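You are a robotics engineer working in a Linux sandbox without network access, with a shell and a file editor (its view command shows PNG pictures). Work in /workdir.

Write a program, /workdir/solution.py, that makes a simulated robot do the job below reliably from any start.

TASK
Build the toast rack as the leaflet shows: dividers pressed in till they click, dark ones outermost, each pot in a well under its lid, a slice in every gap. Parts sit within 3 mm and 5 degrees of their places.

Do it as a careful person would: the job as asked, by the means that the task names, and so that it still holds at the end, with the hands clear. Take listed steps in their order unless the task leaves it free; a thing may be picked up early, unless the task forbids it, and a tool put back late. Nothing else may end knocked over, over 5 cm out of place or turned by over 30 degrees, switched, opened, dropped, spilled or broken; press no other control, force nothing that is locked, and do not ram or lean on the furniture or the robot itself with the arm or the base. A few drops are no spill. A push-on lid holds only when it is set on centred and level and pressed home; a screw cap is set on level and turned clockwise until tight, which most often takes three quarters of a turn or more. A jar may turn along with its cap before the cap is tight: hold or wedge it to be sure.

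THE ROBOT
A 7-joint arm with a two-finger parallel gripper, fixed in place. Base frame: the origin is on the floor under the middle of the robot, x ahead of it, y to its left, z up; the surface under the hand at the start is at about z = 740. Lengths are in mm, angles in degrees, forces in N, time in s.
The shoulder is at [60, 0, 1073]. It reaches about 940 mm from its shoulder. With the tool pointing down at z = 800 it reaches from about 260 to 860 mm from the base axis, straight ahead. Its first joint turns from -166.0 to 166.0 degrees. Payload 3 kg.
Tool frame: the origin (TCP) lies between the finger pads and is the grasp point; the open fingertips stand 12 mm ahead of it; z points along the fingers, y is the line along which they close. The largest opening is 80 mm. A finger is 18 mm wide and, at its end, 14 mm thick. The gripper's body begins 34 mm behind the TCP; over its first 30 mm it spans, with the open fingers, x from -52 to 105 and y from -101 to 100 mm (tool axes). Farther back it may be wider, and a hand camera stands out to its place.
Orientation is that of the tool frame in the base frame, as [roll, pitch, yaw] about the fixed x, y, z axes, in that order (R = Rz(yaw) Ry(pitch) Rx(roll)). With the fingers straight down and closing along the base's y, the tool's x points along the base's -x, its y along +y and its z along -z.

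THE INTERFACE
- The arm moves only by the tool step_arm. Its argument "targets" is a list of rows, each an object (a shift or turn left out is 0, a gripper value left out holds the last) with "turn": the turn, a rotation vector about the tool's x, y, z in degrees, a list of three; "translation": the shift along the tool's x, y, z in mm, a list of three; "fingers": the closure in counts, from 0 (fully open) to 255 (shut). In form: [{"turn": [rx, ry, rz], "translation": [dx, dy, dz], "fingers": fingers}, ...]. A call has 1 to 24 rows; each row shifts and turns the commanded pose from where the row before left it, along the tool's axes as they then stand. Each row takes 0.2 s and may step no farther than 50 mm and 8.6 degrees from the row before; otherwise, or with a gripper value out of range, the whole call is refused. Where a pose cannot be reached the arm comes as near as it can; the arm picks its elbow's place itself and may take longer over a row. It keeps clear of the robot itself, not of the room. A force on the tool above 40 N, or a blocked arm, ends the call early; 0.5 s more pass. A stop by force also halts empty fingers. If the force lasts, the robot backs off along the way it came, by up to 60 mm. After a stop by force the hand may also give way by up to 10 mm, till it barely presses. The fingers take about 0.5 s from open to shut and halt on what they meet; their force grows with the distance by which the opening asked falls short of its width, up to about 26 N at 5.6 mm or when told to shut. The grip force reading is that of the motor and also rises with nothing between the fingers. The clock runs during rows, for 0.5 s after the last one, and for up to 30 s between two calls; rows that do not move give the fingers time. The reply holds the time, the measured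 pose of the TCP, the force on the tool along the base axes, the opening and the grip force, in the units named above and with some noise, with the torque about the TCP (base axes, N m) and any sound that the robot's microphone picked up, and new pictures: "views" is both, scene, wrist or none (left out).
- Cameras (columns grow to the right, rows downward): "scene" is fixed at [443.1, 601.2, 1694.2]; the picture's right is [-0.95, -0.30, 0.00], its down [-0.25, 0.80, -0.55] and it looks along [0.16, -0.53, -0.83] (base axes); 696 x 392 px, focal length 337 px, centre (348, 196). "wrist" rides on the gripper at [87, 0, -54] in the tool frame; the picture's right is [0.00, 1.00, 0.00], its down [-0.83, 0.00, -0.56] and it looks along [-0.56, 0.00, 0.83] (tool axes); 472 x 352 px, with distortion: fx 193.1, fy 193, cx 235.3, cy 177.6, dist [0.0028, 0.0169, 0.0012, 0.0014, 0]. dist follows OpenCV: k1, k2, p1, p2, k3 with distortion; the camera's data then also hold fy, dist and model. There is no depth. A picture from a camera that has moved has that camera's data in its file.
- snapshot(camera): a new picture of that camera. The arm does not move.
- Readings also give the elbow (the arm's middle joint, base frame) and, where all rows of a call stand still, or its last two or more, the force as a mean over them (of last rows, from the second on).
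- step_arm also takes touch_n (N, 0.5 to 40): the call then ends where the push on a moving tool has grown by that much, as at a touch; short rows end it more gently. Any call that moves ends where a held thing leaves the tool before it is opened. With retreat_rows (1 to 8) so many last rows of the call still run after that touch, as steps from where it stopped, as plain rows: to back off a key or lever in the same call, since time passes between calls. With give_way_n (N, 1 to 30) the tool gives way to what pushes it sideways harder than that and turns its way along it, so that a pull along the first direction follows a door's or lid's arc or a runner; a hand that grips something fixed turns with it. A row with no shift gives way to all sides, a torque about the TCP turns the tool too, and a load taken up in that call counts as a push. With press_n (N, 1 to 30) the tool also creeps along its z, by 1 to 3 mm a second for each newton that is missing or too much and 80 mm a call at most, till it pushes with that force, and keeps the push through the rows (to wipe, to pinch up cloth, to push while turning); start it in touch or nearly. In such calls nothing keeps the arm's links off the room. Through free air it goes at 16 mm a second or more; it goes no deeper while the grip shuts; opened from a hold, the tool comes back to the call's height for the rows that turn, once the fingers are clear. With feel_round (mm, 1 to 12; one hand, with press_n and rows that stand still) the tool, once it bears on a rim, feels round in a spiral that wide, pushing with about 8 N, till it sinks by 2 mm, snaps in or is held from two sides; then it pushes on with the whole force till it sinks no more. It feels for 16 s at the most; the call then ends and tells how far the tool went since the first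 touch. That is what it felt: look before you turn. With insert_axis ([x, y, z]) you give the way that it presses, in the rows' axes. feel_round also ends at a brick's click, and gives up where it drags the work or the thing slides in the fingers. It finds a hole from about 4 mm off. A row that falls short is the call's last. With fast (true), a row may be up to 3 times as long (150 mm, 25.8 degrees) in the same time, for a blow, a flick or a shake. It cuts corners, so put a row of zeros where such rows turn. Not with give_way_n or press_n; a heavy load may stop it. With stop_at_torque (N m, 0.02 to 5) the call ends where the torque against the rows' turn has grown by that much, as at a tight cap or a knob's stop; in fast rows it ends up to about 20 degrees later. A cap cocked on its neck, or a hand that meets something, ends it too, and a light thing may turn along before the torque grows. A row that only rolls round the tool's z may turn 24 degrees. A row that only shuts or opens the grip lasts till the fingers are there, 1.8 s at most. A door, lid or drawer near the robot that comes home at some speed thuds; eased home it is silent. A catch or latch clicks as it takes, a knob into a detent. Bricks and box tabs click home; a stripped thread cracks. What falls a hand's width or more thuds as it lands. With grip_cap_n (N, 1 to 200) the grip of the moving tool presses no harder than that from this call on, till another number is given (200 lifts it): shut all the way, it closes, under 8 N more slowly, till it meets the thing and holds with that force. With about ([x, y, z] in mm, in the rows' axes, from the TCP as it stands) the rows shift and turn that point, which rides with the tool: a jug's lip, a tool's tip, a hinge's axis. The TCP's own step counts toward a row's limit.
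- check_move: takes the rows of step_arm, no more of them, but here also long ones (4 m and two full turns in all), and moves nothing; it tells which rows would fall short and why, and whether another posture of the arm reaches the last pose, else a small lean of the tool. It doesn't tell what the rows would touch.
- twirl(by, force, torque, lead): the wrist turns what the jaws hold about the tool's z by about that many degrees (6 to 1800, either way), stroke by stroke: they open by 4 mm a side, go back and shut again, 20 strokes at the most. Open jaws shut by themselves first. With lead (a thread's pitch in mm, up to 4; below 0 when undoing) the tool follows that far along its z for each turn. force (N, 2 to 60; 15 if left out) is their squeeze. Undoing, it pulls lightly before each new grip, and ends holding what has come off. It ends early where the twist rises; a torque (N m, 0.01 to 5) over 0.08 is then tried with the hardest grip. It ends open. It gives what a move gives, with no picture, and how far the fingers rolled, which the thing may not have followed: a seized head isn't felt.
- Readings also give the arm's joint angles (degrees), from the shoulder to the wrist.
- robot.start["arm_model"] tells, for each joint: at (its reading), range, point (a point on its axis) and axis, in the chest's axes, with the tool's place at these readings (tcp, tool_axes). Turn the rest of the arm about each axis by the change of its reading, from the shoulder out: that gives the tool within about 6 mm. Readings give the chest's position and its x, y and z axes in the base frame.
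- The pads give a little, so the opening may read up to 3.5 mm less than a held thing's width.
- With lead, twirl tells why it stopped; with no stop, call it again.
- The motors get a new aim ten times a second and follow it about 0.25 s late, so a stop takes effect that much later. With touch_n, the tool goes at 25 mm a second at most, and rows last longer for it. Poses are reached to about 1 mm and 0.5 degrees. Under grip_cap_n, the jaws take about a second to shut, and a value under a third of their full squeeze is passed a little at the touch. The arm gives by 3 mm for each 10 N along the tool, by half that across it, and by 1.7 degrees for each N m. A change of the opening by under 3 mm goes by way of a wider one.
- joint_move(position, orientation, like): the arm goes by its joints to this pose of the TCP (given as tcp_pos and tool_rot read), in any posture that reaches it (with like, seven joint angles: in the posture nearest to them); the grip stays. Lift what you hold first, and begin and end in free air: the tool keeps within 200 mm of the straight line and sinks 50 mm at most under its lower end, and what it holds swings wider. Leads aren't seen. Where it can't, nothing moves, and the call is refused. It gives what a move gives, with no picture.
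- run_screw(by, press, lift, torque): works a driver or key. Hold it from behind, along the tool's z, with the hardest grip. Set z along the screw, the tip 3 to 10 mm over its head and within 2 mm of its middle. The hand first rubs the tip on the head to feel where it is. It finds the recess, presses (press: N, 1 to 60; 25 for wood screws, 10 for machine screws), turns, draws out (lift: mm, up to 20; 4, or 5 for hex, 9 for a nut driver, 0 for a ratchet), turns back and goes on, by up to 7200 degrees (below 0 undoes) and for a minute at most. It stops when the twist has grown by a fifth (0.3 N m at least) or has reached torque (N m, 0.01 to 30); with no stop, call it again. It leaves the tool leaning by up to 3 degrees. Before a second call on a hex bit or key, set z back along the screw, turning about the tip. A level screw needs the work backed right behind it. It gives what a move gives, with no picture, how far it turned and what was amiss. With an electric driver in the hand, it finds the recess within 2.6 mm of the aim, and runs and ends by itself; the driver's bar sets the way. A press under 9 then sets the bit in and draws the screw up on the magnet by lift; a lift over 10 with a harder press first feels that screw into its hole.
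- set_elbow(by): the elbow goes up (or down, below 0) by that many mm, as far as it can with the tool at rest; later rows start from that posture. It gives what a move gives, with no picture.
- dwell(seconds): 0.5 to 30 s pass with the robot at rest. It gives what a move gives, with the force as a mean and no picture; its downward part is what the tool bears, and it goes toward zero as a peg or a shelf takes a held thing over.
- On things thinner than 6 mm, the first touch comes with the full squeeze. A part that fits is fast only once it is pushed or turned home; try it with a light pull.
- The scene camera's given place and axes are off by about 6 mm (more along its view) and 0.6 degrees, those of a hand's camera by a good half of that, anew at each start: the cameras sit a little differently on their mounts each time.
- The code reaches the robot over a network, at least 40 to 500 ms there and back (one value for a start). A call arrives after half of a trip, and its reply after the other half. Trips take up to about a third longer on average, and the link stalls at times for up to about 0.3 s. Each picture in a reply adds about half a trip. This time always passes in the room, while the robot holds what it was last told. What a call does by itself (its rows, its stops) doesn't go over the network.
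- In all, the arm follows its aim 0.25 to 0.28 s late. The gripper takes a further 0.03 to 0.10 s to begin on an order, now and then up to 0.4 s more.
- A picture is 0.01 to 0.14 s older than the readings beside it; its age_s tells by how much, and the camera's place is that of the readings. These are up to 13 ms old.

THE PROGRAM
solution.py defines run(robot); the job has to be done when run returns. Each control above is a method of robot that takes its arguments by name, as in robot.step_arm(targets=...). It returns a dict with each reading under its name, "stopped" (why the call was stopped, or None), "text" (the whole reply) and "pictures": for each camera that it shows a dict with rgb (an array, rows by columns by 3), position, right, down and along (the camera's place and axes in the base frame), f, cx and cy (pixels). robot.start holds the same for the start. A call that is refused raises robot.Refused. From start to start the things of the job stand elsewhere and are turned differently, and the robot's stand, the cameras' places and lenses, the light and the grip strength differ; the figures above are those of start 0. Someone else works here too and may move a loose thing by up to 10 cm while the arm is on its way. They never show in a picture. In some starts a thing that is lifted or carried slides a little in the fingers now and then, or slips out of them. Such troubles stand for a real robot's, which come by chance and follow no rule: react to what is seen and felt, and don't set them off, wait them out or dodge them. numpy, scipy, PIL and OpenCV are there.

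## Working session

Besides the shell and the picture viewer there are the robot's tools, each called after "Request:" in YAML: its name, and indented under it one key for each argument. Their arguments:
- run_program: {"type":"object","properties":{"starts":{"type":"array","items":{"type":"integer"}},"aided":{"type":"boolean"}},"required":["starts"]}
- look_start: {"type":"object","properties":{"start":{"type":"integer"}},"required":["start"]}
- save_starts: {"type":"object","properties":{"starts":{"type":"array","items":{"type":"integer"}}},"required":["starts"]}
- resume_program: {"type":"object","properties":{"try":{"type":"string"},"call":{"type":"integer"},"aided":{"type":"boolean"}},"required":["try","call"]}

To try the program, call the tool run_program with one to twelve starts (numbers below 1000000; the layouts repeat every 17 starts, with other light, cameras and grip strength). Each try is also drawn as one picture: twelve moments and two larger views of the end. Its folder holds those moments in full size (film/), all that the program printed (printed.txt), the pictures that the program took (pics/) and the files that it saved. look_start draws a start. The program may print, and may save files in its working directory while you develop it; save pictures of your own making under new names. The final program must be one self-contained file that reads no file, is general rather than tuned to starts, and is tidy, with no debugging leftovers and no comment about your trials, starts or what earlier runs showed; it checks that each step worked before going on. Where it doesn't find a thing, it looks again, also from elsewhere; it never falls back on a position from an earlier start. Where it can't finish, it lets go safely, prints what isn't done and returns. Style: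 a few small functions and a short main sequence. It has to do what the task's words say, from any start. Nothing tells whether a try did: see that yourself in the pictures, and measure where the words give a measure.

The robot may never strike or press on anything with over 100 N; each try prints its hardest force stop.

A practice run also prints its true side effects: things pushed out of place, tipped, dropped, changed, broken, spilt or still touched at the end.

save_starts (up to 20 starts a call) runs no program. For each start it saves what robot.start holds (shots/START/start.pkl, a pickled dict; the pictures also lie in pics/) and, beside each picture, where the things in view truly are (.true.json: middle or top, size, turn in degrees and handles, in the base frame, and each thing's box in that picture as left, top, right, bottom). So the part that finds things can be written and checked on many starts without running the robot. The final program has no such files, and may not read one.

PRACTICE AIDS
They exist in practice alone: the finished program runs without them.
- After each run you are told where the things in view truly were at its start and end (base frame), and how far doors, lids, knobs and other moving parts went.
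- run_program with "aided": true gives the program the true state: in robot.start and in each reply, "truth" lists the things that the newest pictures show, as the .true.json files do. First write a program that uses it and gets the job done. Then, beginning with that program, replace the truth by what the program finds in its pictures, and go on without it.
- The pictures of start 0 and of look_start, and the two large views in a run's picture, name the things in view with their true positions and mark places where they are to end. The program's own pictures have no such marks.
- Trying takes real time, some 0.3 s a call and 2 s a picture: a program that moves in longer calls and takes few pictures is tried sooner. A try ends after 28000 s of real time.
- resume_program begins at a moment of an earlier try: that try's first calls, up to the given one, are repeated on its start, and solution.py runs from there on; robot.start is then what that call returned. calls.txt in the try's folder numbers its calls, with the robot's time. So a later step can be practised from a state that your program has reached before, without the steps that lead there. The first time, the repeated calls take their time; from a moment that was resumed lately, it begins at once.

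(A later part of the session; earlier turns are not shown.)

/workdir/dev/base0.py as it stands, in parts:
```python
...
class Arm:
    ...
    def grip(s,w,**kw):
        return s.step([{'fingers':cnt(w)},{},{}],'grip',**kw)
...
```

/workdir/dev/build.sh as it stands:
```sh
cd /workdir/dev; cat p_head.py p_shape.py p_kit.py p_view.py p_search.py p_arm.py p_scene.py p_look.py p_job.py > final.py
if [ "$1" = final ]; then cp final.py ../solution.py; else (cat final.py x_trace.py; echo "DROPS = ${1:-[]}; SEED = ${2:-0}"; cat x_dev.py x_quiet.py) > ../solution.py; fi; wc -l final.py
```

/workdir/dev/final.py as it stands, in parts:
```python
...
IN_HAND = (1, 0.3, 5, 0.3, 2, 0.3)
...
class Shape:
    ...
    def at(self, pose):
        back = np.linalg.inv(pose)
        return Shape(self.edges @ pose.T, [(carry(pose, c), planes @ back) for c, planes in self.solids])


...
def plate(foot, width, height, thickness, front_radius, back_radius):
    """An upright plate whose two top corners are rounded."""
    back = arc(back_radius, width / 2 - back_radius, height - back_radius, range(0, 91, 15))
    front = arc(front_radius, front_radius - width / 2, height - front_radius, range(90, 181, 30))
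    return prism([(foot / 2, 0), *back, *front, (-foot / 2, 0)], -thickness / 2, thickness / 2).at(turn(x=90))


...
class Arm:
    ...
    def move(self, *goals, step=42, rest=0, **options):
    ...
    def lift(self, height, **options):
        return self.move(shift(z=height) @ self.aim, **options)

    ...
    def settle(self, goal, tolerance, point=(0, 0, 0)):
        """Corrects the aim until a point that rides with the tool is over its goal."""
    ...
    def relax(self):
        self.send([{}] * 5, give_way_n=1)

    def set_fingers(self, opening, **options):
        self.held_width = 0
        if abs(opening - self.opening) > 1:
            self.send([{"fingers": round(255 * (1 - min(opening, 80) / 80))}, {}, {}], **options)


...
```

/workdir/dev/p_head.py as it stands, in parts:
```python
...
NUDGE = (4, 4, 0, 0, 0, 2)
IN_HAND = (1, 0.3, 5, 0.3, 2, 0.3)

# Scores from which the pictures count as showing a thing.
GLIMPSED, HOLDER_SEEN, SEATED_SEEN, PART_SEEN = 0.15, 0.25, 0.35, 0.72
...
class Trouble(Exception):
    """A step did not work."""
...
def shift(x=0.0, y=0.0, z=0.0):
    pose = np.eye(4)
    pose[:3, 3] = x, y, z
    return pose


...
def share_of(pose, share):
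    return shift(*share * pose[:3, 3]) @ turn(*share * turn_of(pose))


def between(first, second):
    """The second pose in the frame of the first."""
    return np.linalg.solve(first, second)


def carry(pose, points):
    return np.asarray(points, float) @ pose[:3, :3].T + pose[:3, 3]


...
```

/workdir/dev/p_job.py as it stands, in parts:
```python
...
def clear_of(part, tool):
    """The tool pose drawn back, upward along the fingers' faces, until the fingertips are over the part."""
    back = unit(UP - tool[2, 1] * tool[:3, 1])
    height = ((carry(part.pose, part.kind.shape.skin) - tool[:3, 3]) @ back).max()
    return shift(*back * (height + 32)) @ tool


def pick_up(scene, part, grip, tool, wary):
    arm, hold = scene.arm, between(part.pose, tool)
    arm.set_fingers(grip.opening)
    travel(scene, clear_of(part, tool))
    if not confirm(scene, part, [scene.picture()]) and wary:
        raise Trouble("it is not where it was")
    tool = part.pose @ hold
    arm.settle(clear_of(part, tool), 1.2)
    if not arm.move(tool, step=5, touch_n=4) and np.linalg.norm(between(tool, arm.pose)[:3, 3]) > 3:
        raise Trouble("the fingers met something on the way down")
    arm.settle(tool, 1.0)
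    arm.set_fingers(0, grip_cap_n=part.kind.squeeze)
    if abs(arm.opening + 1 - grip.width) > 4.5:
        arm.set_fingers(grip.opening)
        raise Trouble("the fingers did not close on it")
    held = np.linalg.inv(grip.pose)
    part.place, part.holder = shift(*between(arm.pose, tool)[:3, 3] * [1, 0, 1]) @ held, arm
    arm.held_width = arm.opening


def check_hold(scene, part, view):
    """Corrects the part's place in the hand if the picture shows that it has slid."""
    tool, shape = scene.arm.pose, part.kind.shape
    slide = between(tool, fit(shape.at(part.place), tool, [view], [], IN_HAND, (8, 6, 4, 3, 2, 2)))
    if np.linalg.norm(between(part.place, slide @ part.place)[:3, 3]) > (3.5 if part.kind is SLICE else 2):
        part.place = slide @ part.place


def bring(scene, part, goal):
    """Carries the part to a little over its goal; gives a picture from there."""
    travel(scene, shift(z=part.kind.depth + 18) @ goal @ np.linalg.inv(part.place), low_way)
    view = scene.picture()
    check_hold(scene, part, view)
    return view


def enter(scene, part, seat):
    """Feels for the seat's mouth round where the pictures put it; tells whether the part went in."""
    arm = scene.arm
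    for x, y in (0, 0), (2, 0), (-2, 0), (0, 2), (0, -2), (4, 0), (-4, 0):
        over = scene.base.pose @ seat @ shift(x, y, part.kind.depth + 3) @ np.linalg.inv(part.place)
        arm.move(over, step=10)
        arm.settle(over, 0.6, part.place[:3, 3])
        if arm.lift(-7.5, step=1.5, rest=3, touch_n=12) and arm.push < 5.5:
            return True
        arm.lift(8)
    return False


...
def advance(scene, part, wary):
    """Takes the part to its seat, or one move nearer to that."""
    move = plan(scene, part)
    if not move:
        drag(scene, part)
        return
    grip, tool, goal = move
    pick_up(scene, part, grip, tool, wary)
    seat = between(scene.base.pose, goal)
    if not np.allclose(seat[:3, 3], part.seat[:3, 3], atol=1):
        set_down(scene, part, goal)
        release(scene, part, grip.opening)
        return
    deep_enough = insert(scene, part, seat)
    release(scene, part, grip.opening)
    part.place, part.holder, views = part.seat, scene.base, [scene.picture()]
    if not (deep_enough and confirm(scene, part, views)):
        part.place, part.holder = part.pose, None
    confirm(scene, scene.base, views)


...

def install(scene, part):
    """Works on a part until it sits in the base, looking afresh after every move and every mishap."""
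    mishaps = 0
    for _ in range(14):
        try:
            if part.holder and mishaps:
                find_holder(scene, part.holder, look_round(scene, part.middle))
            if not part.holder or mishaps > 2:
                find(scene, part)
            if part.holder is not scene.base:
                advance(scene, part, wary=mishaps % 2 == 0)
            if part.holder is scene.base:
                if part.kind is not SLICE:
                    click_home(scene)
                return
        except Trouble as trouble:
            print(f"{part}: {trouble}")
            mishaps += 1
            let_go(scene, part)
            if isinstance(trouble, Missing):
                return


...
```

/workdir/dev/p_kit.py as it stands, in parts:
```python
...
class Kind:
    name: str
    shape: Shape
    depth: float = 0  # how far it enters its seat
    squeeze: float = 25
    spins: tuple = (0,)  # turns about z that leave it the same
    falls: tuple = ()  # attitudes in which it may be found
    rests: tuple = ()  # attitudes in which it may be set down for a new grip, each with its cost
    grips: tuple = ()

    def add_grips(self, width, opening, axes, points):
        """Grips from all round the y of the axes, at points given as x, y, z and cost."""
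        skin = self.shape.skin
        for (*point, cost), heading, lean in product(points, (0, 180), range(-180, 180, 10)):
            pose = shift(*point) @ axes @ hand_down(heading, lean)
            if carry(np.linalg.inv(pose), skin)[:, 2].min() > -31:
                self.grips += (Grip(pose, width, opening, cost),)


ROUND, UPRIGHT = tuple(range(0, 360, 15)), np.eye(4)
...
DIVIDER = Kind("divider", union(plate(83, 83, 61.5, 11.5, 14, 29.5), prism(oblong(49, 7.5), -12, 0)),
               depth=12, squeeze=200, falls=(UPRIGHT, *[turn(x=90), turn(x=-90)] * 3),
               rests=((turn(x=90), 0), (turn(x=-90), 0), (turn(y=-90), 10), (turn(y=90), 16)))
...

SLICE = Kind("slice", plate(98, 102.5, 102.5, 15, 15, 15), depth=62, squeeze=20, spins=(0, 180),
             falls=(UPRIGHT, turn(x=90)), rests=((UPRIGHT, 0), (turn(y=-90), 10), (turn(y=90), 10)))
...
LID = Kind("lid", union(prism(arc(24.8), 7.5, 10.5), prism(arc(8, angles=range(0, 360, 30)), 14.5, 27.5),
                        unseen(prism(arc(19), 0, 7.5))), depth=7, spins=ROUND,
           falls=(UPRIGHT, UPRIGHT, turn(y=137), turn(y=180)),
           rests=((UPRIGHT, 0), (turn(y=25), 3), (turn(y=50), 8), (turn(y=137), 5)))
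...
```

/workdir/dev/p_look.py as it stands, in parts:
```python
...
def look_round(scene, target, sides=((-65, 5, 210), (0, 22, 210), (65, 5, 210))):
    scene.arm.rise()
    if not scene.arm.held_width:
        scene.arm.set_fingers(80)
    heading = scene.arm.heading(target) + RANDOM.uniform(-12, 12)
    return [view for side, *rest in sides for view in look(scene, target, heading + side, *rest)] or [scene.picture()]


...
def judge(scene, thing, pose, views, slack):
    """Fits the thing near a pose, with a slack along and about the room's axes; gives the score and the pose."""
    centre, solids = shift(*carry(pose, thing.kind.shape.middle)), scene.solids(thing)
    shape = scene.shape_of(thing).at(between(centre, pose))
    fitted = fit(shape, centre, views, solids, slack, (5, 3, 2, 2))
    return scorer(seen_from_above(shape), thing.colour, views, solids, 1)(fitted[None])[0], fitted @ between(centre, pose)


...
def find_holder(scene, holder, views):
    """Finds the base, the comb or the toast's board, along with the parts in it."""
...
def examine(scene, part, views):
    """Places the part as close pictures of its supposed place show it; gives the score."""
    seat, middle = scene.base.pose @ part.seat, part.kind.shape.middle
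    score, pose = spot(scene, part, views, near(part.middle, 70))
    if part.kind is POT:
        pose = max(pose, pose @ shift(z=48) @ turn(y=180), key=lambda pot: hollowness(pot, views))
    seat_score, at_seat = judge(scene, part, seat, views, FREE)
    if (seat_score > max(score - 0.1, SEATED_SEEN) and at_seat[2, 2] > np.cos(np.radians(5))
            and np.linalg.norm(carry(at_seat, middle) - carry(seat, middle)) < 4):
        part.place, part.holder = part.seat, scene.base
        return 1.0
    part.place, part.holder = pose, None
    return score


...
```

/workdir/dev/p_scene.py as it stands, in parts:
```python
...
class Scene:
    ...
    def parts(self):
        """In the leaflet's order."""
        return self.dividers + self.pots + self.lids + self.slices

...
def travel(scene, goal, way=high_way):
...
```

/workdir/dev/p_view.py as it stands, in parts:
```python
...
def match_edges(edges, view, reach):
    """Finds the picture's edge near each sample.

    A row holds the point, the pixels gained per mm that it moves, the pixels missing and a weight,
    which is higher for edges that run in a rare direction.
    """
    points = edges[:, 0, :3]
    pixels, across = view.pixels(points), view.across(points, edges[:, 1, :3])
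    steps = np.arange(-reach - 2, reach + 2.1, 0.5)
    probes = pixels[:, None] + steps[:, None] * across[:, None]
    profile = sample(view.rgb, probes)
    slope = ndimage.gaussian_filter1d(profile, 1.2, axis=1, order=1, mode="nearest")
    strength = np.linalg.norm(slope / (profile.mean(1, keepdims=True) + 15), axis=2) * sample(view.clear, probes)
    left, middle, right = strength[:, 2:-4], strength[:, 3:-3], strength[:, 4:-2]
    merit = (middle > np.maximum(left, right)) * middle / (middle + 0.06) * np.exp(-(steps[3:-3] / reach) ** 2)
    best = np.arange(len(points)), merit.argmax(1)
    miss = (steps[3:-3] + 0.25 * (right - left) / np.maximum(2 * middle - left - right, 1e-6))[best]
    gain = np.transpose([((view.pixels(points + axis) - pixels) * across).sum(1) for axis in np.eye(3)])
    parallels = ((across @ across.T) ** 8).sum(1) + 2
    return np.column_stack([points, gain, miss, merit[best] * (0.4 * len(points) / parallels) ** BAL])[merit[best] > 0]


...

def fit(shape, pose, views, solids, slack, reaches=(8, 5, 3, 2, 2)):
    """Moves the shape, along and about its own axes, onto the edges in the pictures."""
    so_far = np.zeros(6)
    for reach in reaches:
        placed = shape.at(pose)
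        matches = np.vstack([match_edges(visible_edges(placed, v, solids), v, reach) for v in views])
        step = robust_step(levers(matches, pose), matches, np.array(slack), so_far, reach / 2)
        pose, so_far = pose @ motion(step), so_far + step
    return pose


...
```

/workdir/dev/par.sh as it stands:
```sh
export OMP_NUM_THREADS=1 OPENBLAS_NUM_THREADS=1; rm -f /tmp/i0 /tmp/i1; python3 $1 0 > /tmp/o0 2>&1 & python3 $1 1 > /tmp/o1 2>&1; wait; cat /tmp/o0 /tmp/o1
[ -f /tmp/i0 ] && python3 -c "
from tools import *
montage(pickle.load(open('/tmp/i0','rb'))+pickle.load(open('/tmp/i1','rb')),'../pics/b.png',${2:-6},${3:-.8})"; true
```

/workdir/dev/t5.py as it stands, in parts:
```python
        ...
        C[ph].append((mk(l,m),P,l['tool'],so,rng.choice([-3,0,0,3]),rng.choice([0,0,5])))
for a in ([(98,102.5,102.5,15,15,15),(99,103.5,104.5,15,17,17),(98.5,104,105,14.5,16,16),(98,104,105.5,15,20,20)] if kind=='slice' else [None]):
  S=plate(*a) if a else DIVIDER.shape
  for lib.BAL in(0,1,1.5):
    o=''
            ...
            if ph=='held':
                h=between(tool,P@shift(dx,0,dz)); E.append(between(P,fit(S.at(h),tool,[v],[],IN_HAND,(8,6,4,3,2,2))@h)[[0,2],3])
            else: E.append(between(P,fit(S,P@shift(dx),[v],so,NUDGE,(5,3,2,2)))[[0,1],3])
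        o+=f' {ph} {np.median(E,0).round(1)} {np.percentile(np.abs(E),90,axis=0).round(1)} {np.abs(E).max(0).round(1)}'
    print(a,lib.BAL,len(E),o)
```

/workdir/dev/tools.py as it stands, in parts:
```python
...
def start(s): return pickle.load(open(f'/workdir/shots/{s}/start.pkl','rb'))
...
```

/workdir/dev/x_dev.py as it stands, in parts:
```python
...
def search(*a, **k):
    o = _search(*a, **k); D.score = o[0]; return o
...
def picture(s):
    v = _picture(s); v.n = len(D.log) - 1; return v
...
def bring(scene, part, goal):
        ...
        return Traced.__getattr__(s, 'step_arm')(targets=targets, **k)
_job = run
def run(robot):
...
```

```bash
cd /workdir/dev; sed -i 's/middle \/ (middle + 0.06)/middle \/ (middle + SAT) * (0.1 + SAT) \/ 0.16/' p_view.py; python3 - <<'E'
s=open('t5.py').read()
s=s.replace("[(98,102.5,102.5,15,15,15),(99,103.5,104.5,15,17,17),(98.5,104,105,14.5,16,16),(98,104,105.5,15,20,20)]","[(99,103.5,104.5,15,17,17),(99,104,105,14.5,16,16)]")
s=s.replace("for lib.BAL in(0,1,1.5):","for lib.BAL,lib.SAT,RE in((0,.06,(10,8,5,3,2)),(1,.06,(10,8,5,3,2)),(0,.3,(10,8,5,3,2)),(1,.3,(10,8,5,3,2)),(1,.3,(14,10,6,3,2)),(1,1,(14,10,6,3,2))):")
s=s.replace("(8,6,4,3,2,2)","RE").replace("(5,3,2,2)","RE").replace("print(a,lib.BAL,len(E),o)","print(a and a[1],lib.BAL,lib.SAT,RE[0],o)")
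open('t5.py','w').write(s)
E
bash par.sh t5.py | sed 's/  */ /g'
```

```text
103.5 0 0.06 10 hover [0.5 0.1] [2.8 0.7] [4.7 1.3] held [1. 0.4] [3.8 3.1] [5.3 7. ] placed [0.4 0.2] [1.2 0.6] [3.8 1.2]
103.5 1 0.06 10 hover [ 0.8 -0. ] [4.1 0.7] [4.8 1.4] held [0.1 0.8] [1.4 4.6] [2. 9.] placed [0.1 0.2] [0.7 0.6] [0.9 1.3]
103.5 0 0.3 10 hover [0.3 0.1] [3.2 0.9] [4.4 1.6] held [1.1 0.4] [3.8 2.6] [5.6 6.1] placed [0.3 0.2] [0.9 0.6] [3.7 1.2]
103.5 1 0.3 10 hover [ 1.8 -0. ] [4.4 0.8] [5.2 1.7] held [0.1 0.8] [1.5 4.5] [2.4 9. ] placed [0. 0.2] [0.7 0.6] [0.9 1.2]
103.5 1 0.3 14 hover [3. 0.] [4.3 0.9] [5.2 1.7] held [0.1 0.8] [1.5 4.7] [2. 9.] placed [0. 0.2] [0.7 0.6] [3.3 1.2]
103.5 1 1 14 hover [2.9 0. ] [4.3 0.9] [5.2 1.7] held [0.1 0.8] [1.5 5.3] [2.4 9. ] placed [0. 0.2] [0.7 0.7] [3.3 1.2]
104 0 0.06 10 hover [-0.1 0.2] [3.2 0.7] [4.9 1.6] held [ 0.7 -0.1] [1.8 3.7] [3.6 8.1] placed [0.1 0.2] [0.8 0.8] [1.9 1.4]
104 1 0.06 10 hover [0.4 0.2] [1.6 0.7] [4.7 1.7] held [0.2 0.2] [1.5 4.5] [2.4 8.2] placed [0. 0.2] [0.7 0.8] [0.8 1.4]
104 0 0.3 10 hover [-0.5 0.2] [4.5 1.1] [6.3 1.7] held [0.6 0.1] [1.8 3.4] [3.6 7.8] placed [-0. 0.2] [0.8 0.8] [4. 1.3]
104 1 0.3 10 hover [0.8 0.1] [2.2 1. ] [4.7 1.9] held [0.1 0.2] [1.6 4.8] [2.3 8.2] placed [0. 0.2] [0.7 0.8] [0.8 1.3]
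104 1 0.3 14 hover [0.8 0. ] [2. 1.] [3. 1.9] held [0.2 0.1] [1.6 3.7] [2.1 8.2] placed [-0. 0.2] [0.7 0.8] [3.2 1.3]
104 1 1 14 hover [ 0.9 -0. ] [2.1 1.2] [3.2 1.9] held [0.2 0.1] [1.6 3.7] [2.1 8.2] placed [-0. 0.2] [0.7 0.8] [3.2 1.3]
None 0 0.06 10 hover [ 0. -0.2] [1.1 0.7] [3.5 1.1] held [0.6 0.3] [1.5 3.6] [2.3 6.6] placed [0.3 0.1] [0.9 0.6] [2.5 1.1]
None 1 0.06 10 hover [ 0.3 -0.2] [1.6 0.7] [4. 1.1] held [0.4 0.5] [2.1 4.2] [3.9 8.2] placed [0.3 0. ] [0.8 0.6] [2.1 1. ]
None 0 0.3 10 hover [-0.1 -0.2] [1.1 0.7] [2.3 1.1] held [0.4 0.3] [1.5 3.1] [2.4 6.2] placed [0.3 0.1] [1. 0.6] [2.2 1.1]
None 1 0.3 10 hover [ 0.4 -0.2] [1.7 0.7] [2.8 1.1] held [0.3 0.5] [2.1 3.9] [2.8 8.3] placed [0.3 0. ] [0.8 0.6] [2. 1.]
None 1 0.3 14 hover [ 0.4 -0.2] [1.7 0.7] [2.7 1. ] held [0.2 0.6] [2. 4.2] [2.8 9.2] placed [0.3 0. ] [0.8 0.6] [2. 1.]
None 1 1 14 hover [ 0.4 -0.2] [1.7 0.7] [2.7 1. ] held [0.2 0.5] [1.6 4.1] [2.8 9.1] placed [0.3 0. ] [0.9 0.6] [2. 1.]
```

```bash
cd /workdir/dev; python3 - <<'E'
s=open('t5.py').read()
s=s.replace("[(99,103.5,104.5,15,17,17),(99,104,105,14.5,16,16)]","[(99,104,105,14.5,16,16),(99,104,105,15,16,16)]")
i=s.index("for lib.BAL"); j=s.index("\n",i)
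s=s[:i]+"for lib.BAL,lib.SAT,RE,IN_HAND in[(b,q,(10,8,5,3,2),h) for b in(.5,1) for q in(.06,.15) for h in((3,0,5,0,0,0),(3,.3,5,.3,0,.3))]:"+s[j:]
s=s.replace("RE[0],o","IN_HAND[1],o")
open('t5.py','w').write(s)
E
bash par.sh t5.py | sed 's/  */ /g'
```

```text
104 0.5 0.06 0 hover [0.1 0.2] [0.9 0.7] [4.7 1.7] held [0.6 0.1] [1.3 5.1] [3.9 7.5] placed [0.1 0.2] [0.7 0.8] [0.9 1.5]
104 0.5 0.06 0.3 hover [0.1 0.2] [0.9 0.7] [4.7 1.7] held [ 0.6 -0. ] [1.5 3.4] [3.2 7.5] placed [0.1 0.2] [0.7 0.8] [0.9 1.5]
104 0.5 0.15 0 hover [0.1 0.1] [0.9 1.1] [4.7 1.8] held [0.5 0. ] [1.3 3.9] [3.9 7.5] placed [0.1 0.2] [0.6 0.8] [0.8 1.4]
104 0.5 0.15 0.3 hover [0.1 0.1] [0.9 1.1] [4.7 1.8] held [ 0.4 -0.1] [1.4 3. ] [1.9 7.5] placed [0.1 0.2] [0.6 0.8] [0.8 1.4]
104 1 0.06 0 hover [0.4 0.2] [1.6 0.7] [4.7 1.7] held [0.4 0.1] [1.1 5.2] [2. 7.6] placed [0. 0.2] [0.7 0.8] [0.8 1.4]
104 1 0.06 0.3 hover [0.4 0.2] [1.6 0.7] [4.7 1.7] held [0.3 0.1] [1.1 5.2] [2. 7.6] placed [0. 0.2] [0.7 0.8] [0.8 1.4]
104 1 0.15 0 hover [0.6 0.1] [2. 1.1] [4.7 1.8] held [0.3 0.1] [1.2 5.2] [2. 7.6] placed [0. 0.2] [0.6 0.8] [0.8 1.4]
104 1 0.15 0.3 hover [0.6 0.1] [2. 1.1] [4.7 1.8] held [0.2 0.1] [1.1 4.1] [2. 7.6] placed [0. 0.2] [0.6 0.8] [0.8 1.4]
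104 0.5 0.06 0 hover [0.8 0. ] [1.7 0.8] [4.7 1.7] held [ 0.6 -0.1] [2.2 5. ] [4.6 8.2] placed [0.2 0.2] [0.7 0.6] [0.9 1.2]
104 0.5 0.06 0.3 hover [0.8 0. ] [1.7 0.8] [4.7 1.7] held [ 1. -0.4] [2.6 4.8] [3.7 6.2] placed [0.2 0.2] [0.7 0.6] [0.9 1.2]
104 0.5 0.15 0 hover [1. 0.] [1.9 0.8] [4.6 1.7] held [ 0.6 -0.1] [2.2 3.7] [4.6 7.6] placed [0.2 0.2] [0.7 0.6] [0.9 1.2]
104 0.5 0.15 0.3 hover [1. 0.] [1.9 0.8] [4.6 1.7] held [ 0.9 -0.4] [2.6 3.4] [3.6 6.3] placed [0.2 0.2] [0.7 0.6] [0.9 1.2]
104 1 0.06 0 hover [0.9 0. ] [1.9 0.8] [4.7 1.6] held [0.5 0. ] [1.4 5.3] [ 1.9 11.8] placed [0. 0.2] [0.6 0.6] [0.9 1.2]
104 1 0.06 0.3 hover [0.9 0. ] [1.9 0.8] [4.7 1.6] held [ 0.5 -0.1] [1.3 5.2] [1.8 7.5] placed [0. 0.2] [0.6 0.6] [0.9 1.2]
104 1 0.15 0 hover [1. 0.] [2.2 0.8] [4.6 1.7] held [0.5 0. ] [1.3 5.3] [1.9 7.6] placed [0. 0.2] [0.7 0.6] [0.9 1.2]
104 1 0.15 0.3 hover [1. 0.] [2.2 0.8] [4.6 1.7] held [ 0.5 -0.1] [1.3 5.4] [1.8 7.5] placed [0. 0.2] [0.7 0.6] [0.9 1.2]
None 0.5 0.06 0 hover [ 0.3 -0.2] [1.3 0.7] [3.9 1.1] held [0.1 0.7] [2.9 5.9] [ 6. 11.6] placed [0.3 0. ] [0.7 0.6] [2. 1.1]
None 0.5 0.06 0.3 hover [ 0.3 -0.2] [1.3 0.7] [3.9 1.1] held [0.4 0.6] [1.5 2.8] [2.2 7.7] placed [0.3 0. ] [0.7 0.6] [2. 1.1]
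None 0.5 0.15 0 hover [ 0.3 -0.2] [1.3 0.7] [2.7 1. ] held [0. 0.6] [3.2 6.7] [ 6.2 12.1] placed [0.3 0. ] [0.7 0.6] [2.1 1.1]
None 0.5 0.15 0.3 hover [ 0.3 -0.2] [1.3 0.7] [2.7 1. ] held [0.3 0.5] [1.4 2.4] [3. 6.2] placed [0.3 0. ] [0.7 0.6] [2.1 1.1]
None 1 0.06 0 hover [ 0.3 -0.2] [1.6 0.7] [4. 1.1] held [0. 0.6] [2.3 4.9] [ 5.9 10.4] placed [0.3 0. ] [0.8 0.6] [2.1 1. ]
None 1 0.06 0.3 hover [ 0.3 -0.2] [1.6 0.7] [4. 1.1] held [0.2 0.7] [1.7 2.8] [3.6 8.3] placed [0.3 0. ] [0.8 0.6] [2.1 1. ]
None 1 0.15 0 hover [ 0.3 -0.2] [1.7 0.7] [3.2 1.1] held [-0. 0.6] [2.1 5. ] [ 4.3 11. ] placed [0.3 0. ] [0.8 0.6] [1.9 1. ]
None 1 0.15 0.3 hover [ 0.3 -0.2] [1.7 0.7] [3.2 1.1] held [0. 0.6] [1.7 2.7] [3.6 8.3] placed [0.3 0. ] [0.8 0.6] [1.9 1. ]
```

```bash
cd /workdir/dev; cat > ed.py <<'E'
def sub(f,*pairs):
    s=open('/workdir/dev/'+f).read()
    for a,b in zip(pairs[::2],pairs[1::2]):
        assert s.count(a)==1,(f,s.count(a),a[:70]); s=s.replace(a,b)
    open('/workdir/dev/'+f,'w').write(s)
def redef(f,text):
    import re
    s=open('/workdir/dev/'+f).read()
    for t in re.split(r'\n\n\n(?=def )',text.strip('\n')):
        name=re.match(r'def (\w+)',t)[1]; m=re.search(rf'^def {name}\(.*?(?=\n\n\n|\n*\Z)',s,re.S|re.M); assert m,name
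        s=s[:m.start()]+t+s[m.end():]
    open('/workdir/dev/'+f,'w').write(s)
E
python3 - <<'E'
from ed import *
sub('p_view.py','(middle + SAT) * (0.1 + SAT) / 0.16','(middle + 0.1)','(0.4 * len(points) / parallels) ** BAL','(0.5 * len(points) / parallels) ** 0.7','reaches=(8, 5, 3, 2, 2)','reaches=(10, 8, 5, 3, 2)')
sub('p_kit.py','plate(98, 102.5, 102.5, 15, 15, 15), depth=62,','plate(99, 104, 105, 14.5, 16, 16), depth=62, tolerance=2.2,',
'    squeeze: float = 25\n','    tolerance: float = 4.5  # how far off its seat it may look\n    squeeze: float = 25\n')
sub('p_head.py','IN_HAND = (1, 0.3, 5, 0.3, 2, 0.3)\n','')
sub('p_look.py','slack, (5, 3, 2, 2))','slack)','carry(seat, middle)) < 4):','carry(seat, middle)) < part.kind.tolerance):')
redef('p_look.py','''
def confirm(scene, thing, views, tolerance=5.5):
    """Tells whether the pictures show the thing where it is thought to be, and follows the base as it creeps."""
    score, pose = judge(scene, thing, thing.pose, views, NUDGE)
    there = score > GLIMPSED and np.linalg.norm(carry(pose, thing.kind.shape.middle) - thing.middle) < tolerance
    if there and thing is scene.base:
        thing.place = thing.place @ share_of(between(thing.pose, pose), 0.4)
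    return there
''')
redef('p_job.py','''
def pick_up(scene, part, grip, tool, wary):
    arm = scene.arm
    arm.set_fingers(grip.opening)
    travel(scene, clear_of(part, tool))
    if wary and not confirm(scene, part, [scene.picture()]):
        raise Trouble("it is not where it was")
    arm.settle(clear_of(part, tool), 1.2)
    if not arm.move(tool, step=5, touch_n=4) and np.linalg.norm(between(tool, arm.pose)[:3, 3]) > 3:
        raise Trouble("the fingers met something on the way down")
    arm.settle(tool, 1.0)
    arm.set_fingers(0, grip_cap_n=part.kind.squeeze)
    if abs(arm.opening + 1 - grip.width) > 4.5:
        arm.set_fingers(grip.opening)
        raise Trouble("the fingers did not close on it")
    part.place, part.holder = shift(*between(arm.pose, tool)[:3, 3] * [1, 0, 1]) @ np.linalg.inv(grip.pose), arm
    arm.held_width = arm.opening


def check_hold(scene, part, view):
    """Corrects the part's place in the hand if the picture shows that it has slid. A plate's height is left to touch."""
    tool, is_round = scene.arm.pose, part.kind.spins is ROUND
    seen = fit(part.kind.shape.at(part.place), tool, [view], [], (3, 0.3, 5, 0.3, 2 * is_round, 0.3)) @ part.place
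    slide = between(part.pose, seen) if is_round else shift(between(part.pose, seen)[0, 3])
    if np.linalg.norm(slide[:3, 3]) > 2:
        part.place = part.place @ slide


def enter(scene, part, seat):
    """Feels for the seat's mouth round where the pictures put it; tells whether the part went in."""
    arm, clicks = scene.arm, scene.arm.clicks
    for x, y in (0, 0), (2, 0), (-2, 0), (0, 2), (0, -2), (4, 0), (-4, 0):
        hold_at(arm, part, scene.base.pose @ seat @ shift(x, y, part.kind.depth + 3))
        if arm.lift(-7.5, step=1.5, rest=3, touch_n=12) and arm.push < 5.5 or arm.clicks > clicks:
            return True
        early = between(scene.base.pose @ seat, part.pose)[2, 3] - part.kind.depth
        part.place = part.place @ shift(z=-early * (early > 2))
        arm.move(shift(z=4) @ arm.pose)
    return False


def insert(scene, part, seat):
    """Sets the held part into its seat; tells whether it went down far enough."""
    arm, base = scene.arm, scene.base
    if not (confirm(scene, base, [bring(scene, part, base.pose @ seat)]) and enter(scene, part, seat)):
        find_holder(scene, base, look_round(scene, base.middle))
        bring(scene, part, base.pose @ seat)
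        if not enter(scene, part, seat):
            raise Trouble("it does not go in")
    home = (base.pose @ seat @ np.linalg.inv(part.place))[2, 3]
    if part.kind is SLICE and arm.lift(home + 9 - arm.aim[2, 3], step=5, touch_n=4):
        hold_at(arm, part, base.pose @ seat @ shift(z=9))
    if part.kind in (DIVIDER, LID):
        arm.relax()
        arm.lift(home - 4 - arm.aim[2, 3], step=2, rest=3, touch_n=15)
        arm.move(arm.pose)
        arm.relax()
    else:
        arm.lift(home - 8 - arm.aim[2, 3], step=1, touch_n=2.5)
    return arm.pose[2, 3] - home < part.kind.depth / 2


def set_down(scene, part, goal):
    bring(scene, part, goal)
    hold_at(scene.arm, part, shift(z=9) @ goal)
    scene.arm.lift(-16, step=1, touch_n=2)
''')
sub('p_job.py','def enter(','''def hold_at(arm, part, pose):
    tool = pose @ np.linalg.inv(part.place)
    arm.move(tool, step=10)
    arm.settle(tool, 0.6, part.place[:3, 3])


def enter(''','confirm(scene, part, views))','confirm(scene, part, views, part.kind.tolerance))',
'''            install(scene, part)
            if part.holder is not scene.base:
                break
''','''            install(scene, part)
''')
sub('x_dev.py','_job = run','''_install = install
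def install(scene, part):
    if scene.parts.index(part) in ONLY: _install(scene, part)
_job = run''')
sub('build.sh','SEED = ${2:-0}','SEED = ${2:-0}; ONLY = ${3:-range(17)}')
E
bash build.sh "[(range(7),2),([7,8],1),([9,10],1)]" 0 "range(11)"
```

```text
1281 final.py
```

Request:
run_program:
  starts: [3,4,5,6]
  aided: true

```text
start 3: the program ran to its end; ended at 1357 s after 555 calls; force stops 0; side effects: none; picture: runs/014_start3/film.png
truly, at the start (base frame, mm): marble base middle [488.0, -163.0, 753.0], turned -133.0 degrees; jam pot middle [462.0, 245.0, 764.0], turned -33.0 degrees; jam pot lid middle [591.0, 375.0, 754.0], turned 41.0 degrees; honey pot middle [709.0, -84.0, 764.0], turned 88.0 degrees; honey pot lid middle [750.0, 9.0, 754.0], turned -73.0 degrees; toast slice middle [530.0, -435.0, 804.0], turned 7.0 degrees; toast slice middle [534.0, -470.0, 804.0], turned 7.0 degrees; toast slice middle [539.0, -506.0, 804.0], turned 7.0 degrees; toast slice middle [543.0, -542.0, 804.0], turned 7.0 degrees; toast slice middle [547.0, -578.0, 804.0], turned 7.0 degrees; toast slice middle [551.0, -613.0, 804.0], turned 7.0 degrees; end divider middle [665.0, 206.0, 789.0], turned -90.0 degrees; rack divider middle [665.0, 278.0, 789.0], turned -90.0 degrees; rack divider middle [665.0, 242.0, 789.0], turned -90.0 degrees; rack divider middle [665.0, 170.0, 789.0], turned -90.0 degrees; rack divider middle [665.0, 98.0, 789.0], turned -90.0 degrees
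truly, at the end (base frame, mm): marble base middle [486.0, -162.0, 753.0], turned -134.0 degrees; jam pot lid middle [592.0, -53.0, 807.0], turned 26.0 degrees; honey pot middle [382.0, -271.0, 776.0], turned 135.0 degrees; honey pot lid middle [383.0, -270.0, 807.0], turned -12.0 degrees; toast slice middle [530.0, -435.0, 804.0], turned 7.0 degrees; toast slice middle [534.0, -470.0, 804.0], turned 7.0 degrees; toast slice middle [539.0, -506.0, 804.0], turned 7.0 degrees; toast slice middle [543.0, -542.0, 804.0], turned 7.0 degrees; toast slice middle [547.0, -578.0, 804.0], turned 7.0 degrees; toast slice middle [551.0, -613.0, 804.0], turned 7.0 degrees; end divider middle [560.0, -84.0, 791.0], turned -134.0 degrees; rack divider middle [536.0, -110.0, 791.0], turned -134.0 degrees; rack divider middle [511.0, -136.0, 791.0], turned 46.0 degrees; rack divider middle [486.0, -162.0, 791.0], turned -134.0 degrees; rack divider middle [461.0, -188.0, 791.0], turned -133.0 degrees; rack divider middle [436.0, -215.0, 791.0], turned -134.0 degrees

start 4: the program ran to its end; ended at 832 s after 444 calls; force stops 0; side effects: none; picture: runs/014_start4/film.png
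truly, at the start (base frame, mm): marble base middle [590.0, -184.0, 753.0], turned -179.0 degrees; jam pot middle [625.0, 210.0, 774.0], turned 167.0 degrees; jam pot lid middle [835.0, 334.0, 754.0], turned 14.0 degrees; honey pot middle [557.0, -37.0, 764.0], turned 72.0 degrees; honey pot lid middle [717.0, 328.0, 754.0], turned 8.0 degrees; toast slice middle [622.0, -437.0, 804.0], turned 11.0 degrees; toast slice middle [629.0, -473.0, 804.0], turned 11.0 degrees; toast slice middle [636.0, -508.0, 804.0], turned 11.0 degrees; toast slice middle [643.0, -543.0, 804.0], turned 11.0 degrees; toast slice middle [650.0, -579.0, 804.0], turned 11.0 degrees; toast slice middle [657.0, -614.0, 804.0], turned 11.0 degrees; end divider middle [765.0, 206.0, 789.0], turned -90.0 degrees; rack divider middle [765.0, 278.0, 789.0], turned -90.0 degrees; rack divider middle [765.0, 242.0, 789.0], turned -90.0 degrees; rack divider middle [765.0, 170.0, 789.0], turned -90.0 degrees; rack divider middle [765.0, 98.0, 789.0], turned -90.0 degrees
truly, at the end (base frame, mm): marble base middle [589.0, -183.0, 753.0], turned -179.0 degrees; jam pot middle [740.0, -182.0, 776.0], turned 137.0 degrees; jam pot lid middle [739.0, -183.0, 807.0], turned -43.0 degrees; honey pot middle [439.0, -186.0, 776.0], turned 154.0 degrees; honey pot lid middle [440.0, -187.0, 807.0], turned -101.0 degrees; toast slice middle [622.0, -437.0, 804.0], turned 11.0 degrees; toast slice middle [629.0, -473.0, 804.0], turned 11.0 degrees; toast slice middle [636.0, -508.0, 804.0], turned 11.0 degrees; toast slice middle [643.0, -543.0, 804.0], turned 11.0 degrees; toast slice middle [650.0, -579.0, 804.0], turned 11.0 degrees; toast slice middle [657.0, -614.0, 804.0], turned 11.0 degrees;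 end divider middle [697.0, -182.0, 791.0], turned 1.0 degrees; rack divider middle [661.0, -182.0, 791.0], turned 1.0 degrees; rack divider middle [625.0, -183.0, 791.0], turned 1.0 degrees; rack divider middle [589.0, -183.0, 791.0], turned 1.0 degrees; rack divider middle [553.0, -184.0, 791.0], turned 1.0 degrees

start 5: the program ran to its end; ended at 1285 s after 592 calls; force stops 1, the hardest at 40 N; side effects: none; picture: runs/014_start5/film.png
truly, at the start (base frame, mm): marble base middle [594.0, -40.0, 753.0], turned -95.0 degrees; jam pot middle [515.0, 420.0, 764.0], turned 81.0 degrees; jam pot lid middle [541.0, 349.0, 759.0], turned -73.0 degrees; honey pot middle [687.0, 510.0, 764.0], turned -39.0 degrees; honey pot lid middle [741.0, -34.0, 754.0], turned -67.0 degrees; toast slice middle [623.0, -288.0, 804.0], turned 1.0 degrees; toast slice middle [624.0, -324.0, 804.0], turned 1.0 degrees; toast slice middle [625.0, -360.0, 804.0], turned 1.0 degrees; toast slice middle [626.0, -396.0, 804.0], turned 1.0 degrees; toast slice middle [627.0, -432.0, 804.0], turned 1.0 degrees; toast slice middle [628.0, -468.0, 804.0], turned 1.0 degrees; end divider middle [715.0, 356.0, 789.0], turned -90.0 degrees; rack divider middle [715.0, 428.0, 789.0], turned -90.0 degrees; rack divider middle [715.0, 392.0, 789.0], turned -90.0 degrees; rack divider middle [715.0, 320.0, 789.0], turned -90.0 degrees; rack divider middle [715.0, 248.0, 789.0], turned -90.0 degrees
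truly, at the end (base frame, mm): marble base middle [593.0, -41.0, 753.0], turned -95.0 degrees; honey pot middle [582.0, -193.0, 776.0], turned -22.0 degrees; honey pot lid middle [583.0, -193.0, 807.0], turned 142.0 degrees; toast slice middle [623.0, -288.0, 804.0], turned 1.0 degrees; toast slice middle [624.0, -324.0, 804.0], turned 1.0 degrees; toast slice middle [625.0, -360.0, 804.0], turned 1.0 degrees; toast slice middle [626.0, -396.0, 804.0], turned 1.0 degrees; toast slice middle [627.0, -432.0, 804.0], turned 1.0 degrees; toast slice middle [628.0, -468.0, 804.0], turned 1.0 degrees; end divider middle [602.0, 67.0, 791.0], turned -95.0 degrees; rack divider middle [599.0, 31.0, 791.0], turned -95.0 degrees; rack divider middle [593.0, -41.0, 791.0], turned -95.0 degrees; rack divider middle [591.0, -77.0, 791.0], turned -95.0 degrees; rack divider middle [588.0, -113.0, 791.0], turned -95.0 degrees; end divider middle [585.0, -149.0, 791.0], turned -95.0 degrees; ribbed bread board middle [625.0, -378.0, 758.0], turned -89.0 degrees

start 6: the program ran to its end; ended at 1638 s after 647 calls; force stops 1, the hardest at 40 N; side effects: none; picture: runs/014_start6/film.png
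truly, at the start (base frame, mm): marble base middle [549.0, -16.0, 753.0], turned -165.0 degrees; jam pot middle [590.0, 290.0, 770.0], turned 78.0 degrees; jam pot lid middle [864.0, 160.0, 754.0], turned -74.0 degrees; honey pot middle [858.0, 294.0, 764.0], turned -78.0 degrees; honey pot lid middle [574.0, 154.0, 754.0], turned 16.0 degrees; toast slice middle [647.0, -334.0, 804.0], turned -7.0 degrees; toast slice middle [643.0, -369.0, 804.0], turned -7.0 degrees; toast slice middle [638.0, -405.0, 804.0], turned -7.0 degrees; toast slice middle [634.0, -441.0, 804.0], turned -7.0 degrees; toast slice middle [629.0, -477.0, 804.0], turned -7.0 degrees; toast slice middle [625.0, -512.0, 804.0], turned -7.0 degrees; end divider middle [765.0, 306.0, 789.0], turned -90.0 degrees; rack divider middle [765.0, 378.0, 789.0], turned -90.0 degrees; rack divider middle [765.0, 342.0, 789.0], turned -90.0 degrees; rack divider middle [765.0, 270.0, 789.0], turned -90.0 degrees; rack divider middle [765.0, 198.0, 789.0], turned -90.0 degrees
truly, at the end (base frame, mm): marble base middle [548.0, -16.0, 753.0], turned -165.0 degrees; jam pot middle [695.0, 23.0, 776.0], turned -21.0 degrees; jam pot lid middle [865.0, 159.0, 754.0], turned -75.0 degrees; honey pot middle [858.0, 294.0, 764.0], turned -78.0 degrees; honey pot lid middle [402.0, -56.0, 766.0], turned 61.0 degrees; toast slice middle [647.0, -334.0, 804.0], turned -7.0 degrees; toast slice middle [643.0, -369.0, 804.0], turned -7.0 degrees; toast slice middle [638.0, -405.0, 804.0], turned -7.0 degrees; toast slice middle [634.0, -441.0, 804.0], turned -7.0 degrees; toast slice middle [629.0, -477.0, 804.0], turned -7.0 degrees; toast slice middle [625.0, -512.0, 804.0], turned -7.0 degrees; end divider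 middle [652.0, 12.0, 791.0], turned -165.0 degrees; rack divider middle [618.0, 3.0, 791.0], turned -165.0 degrees; rack divider middle [583.0, -7.0, 791.0], turned -165.0 degrees; rack divider middle [548.0, -16.0, 791.0], turned -165.0 degrees; rack divider middle [513.0, -26.0, 791.0], turned -165.0 degrees
```

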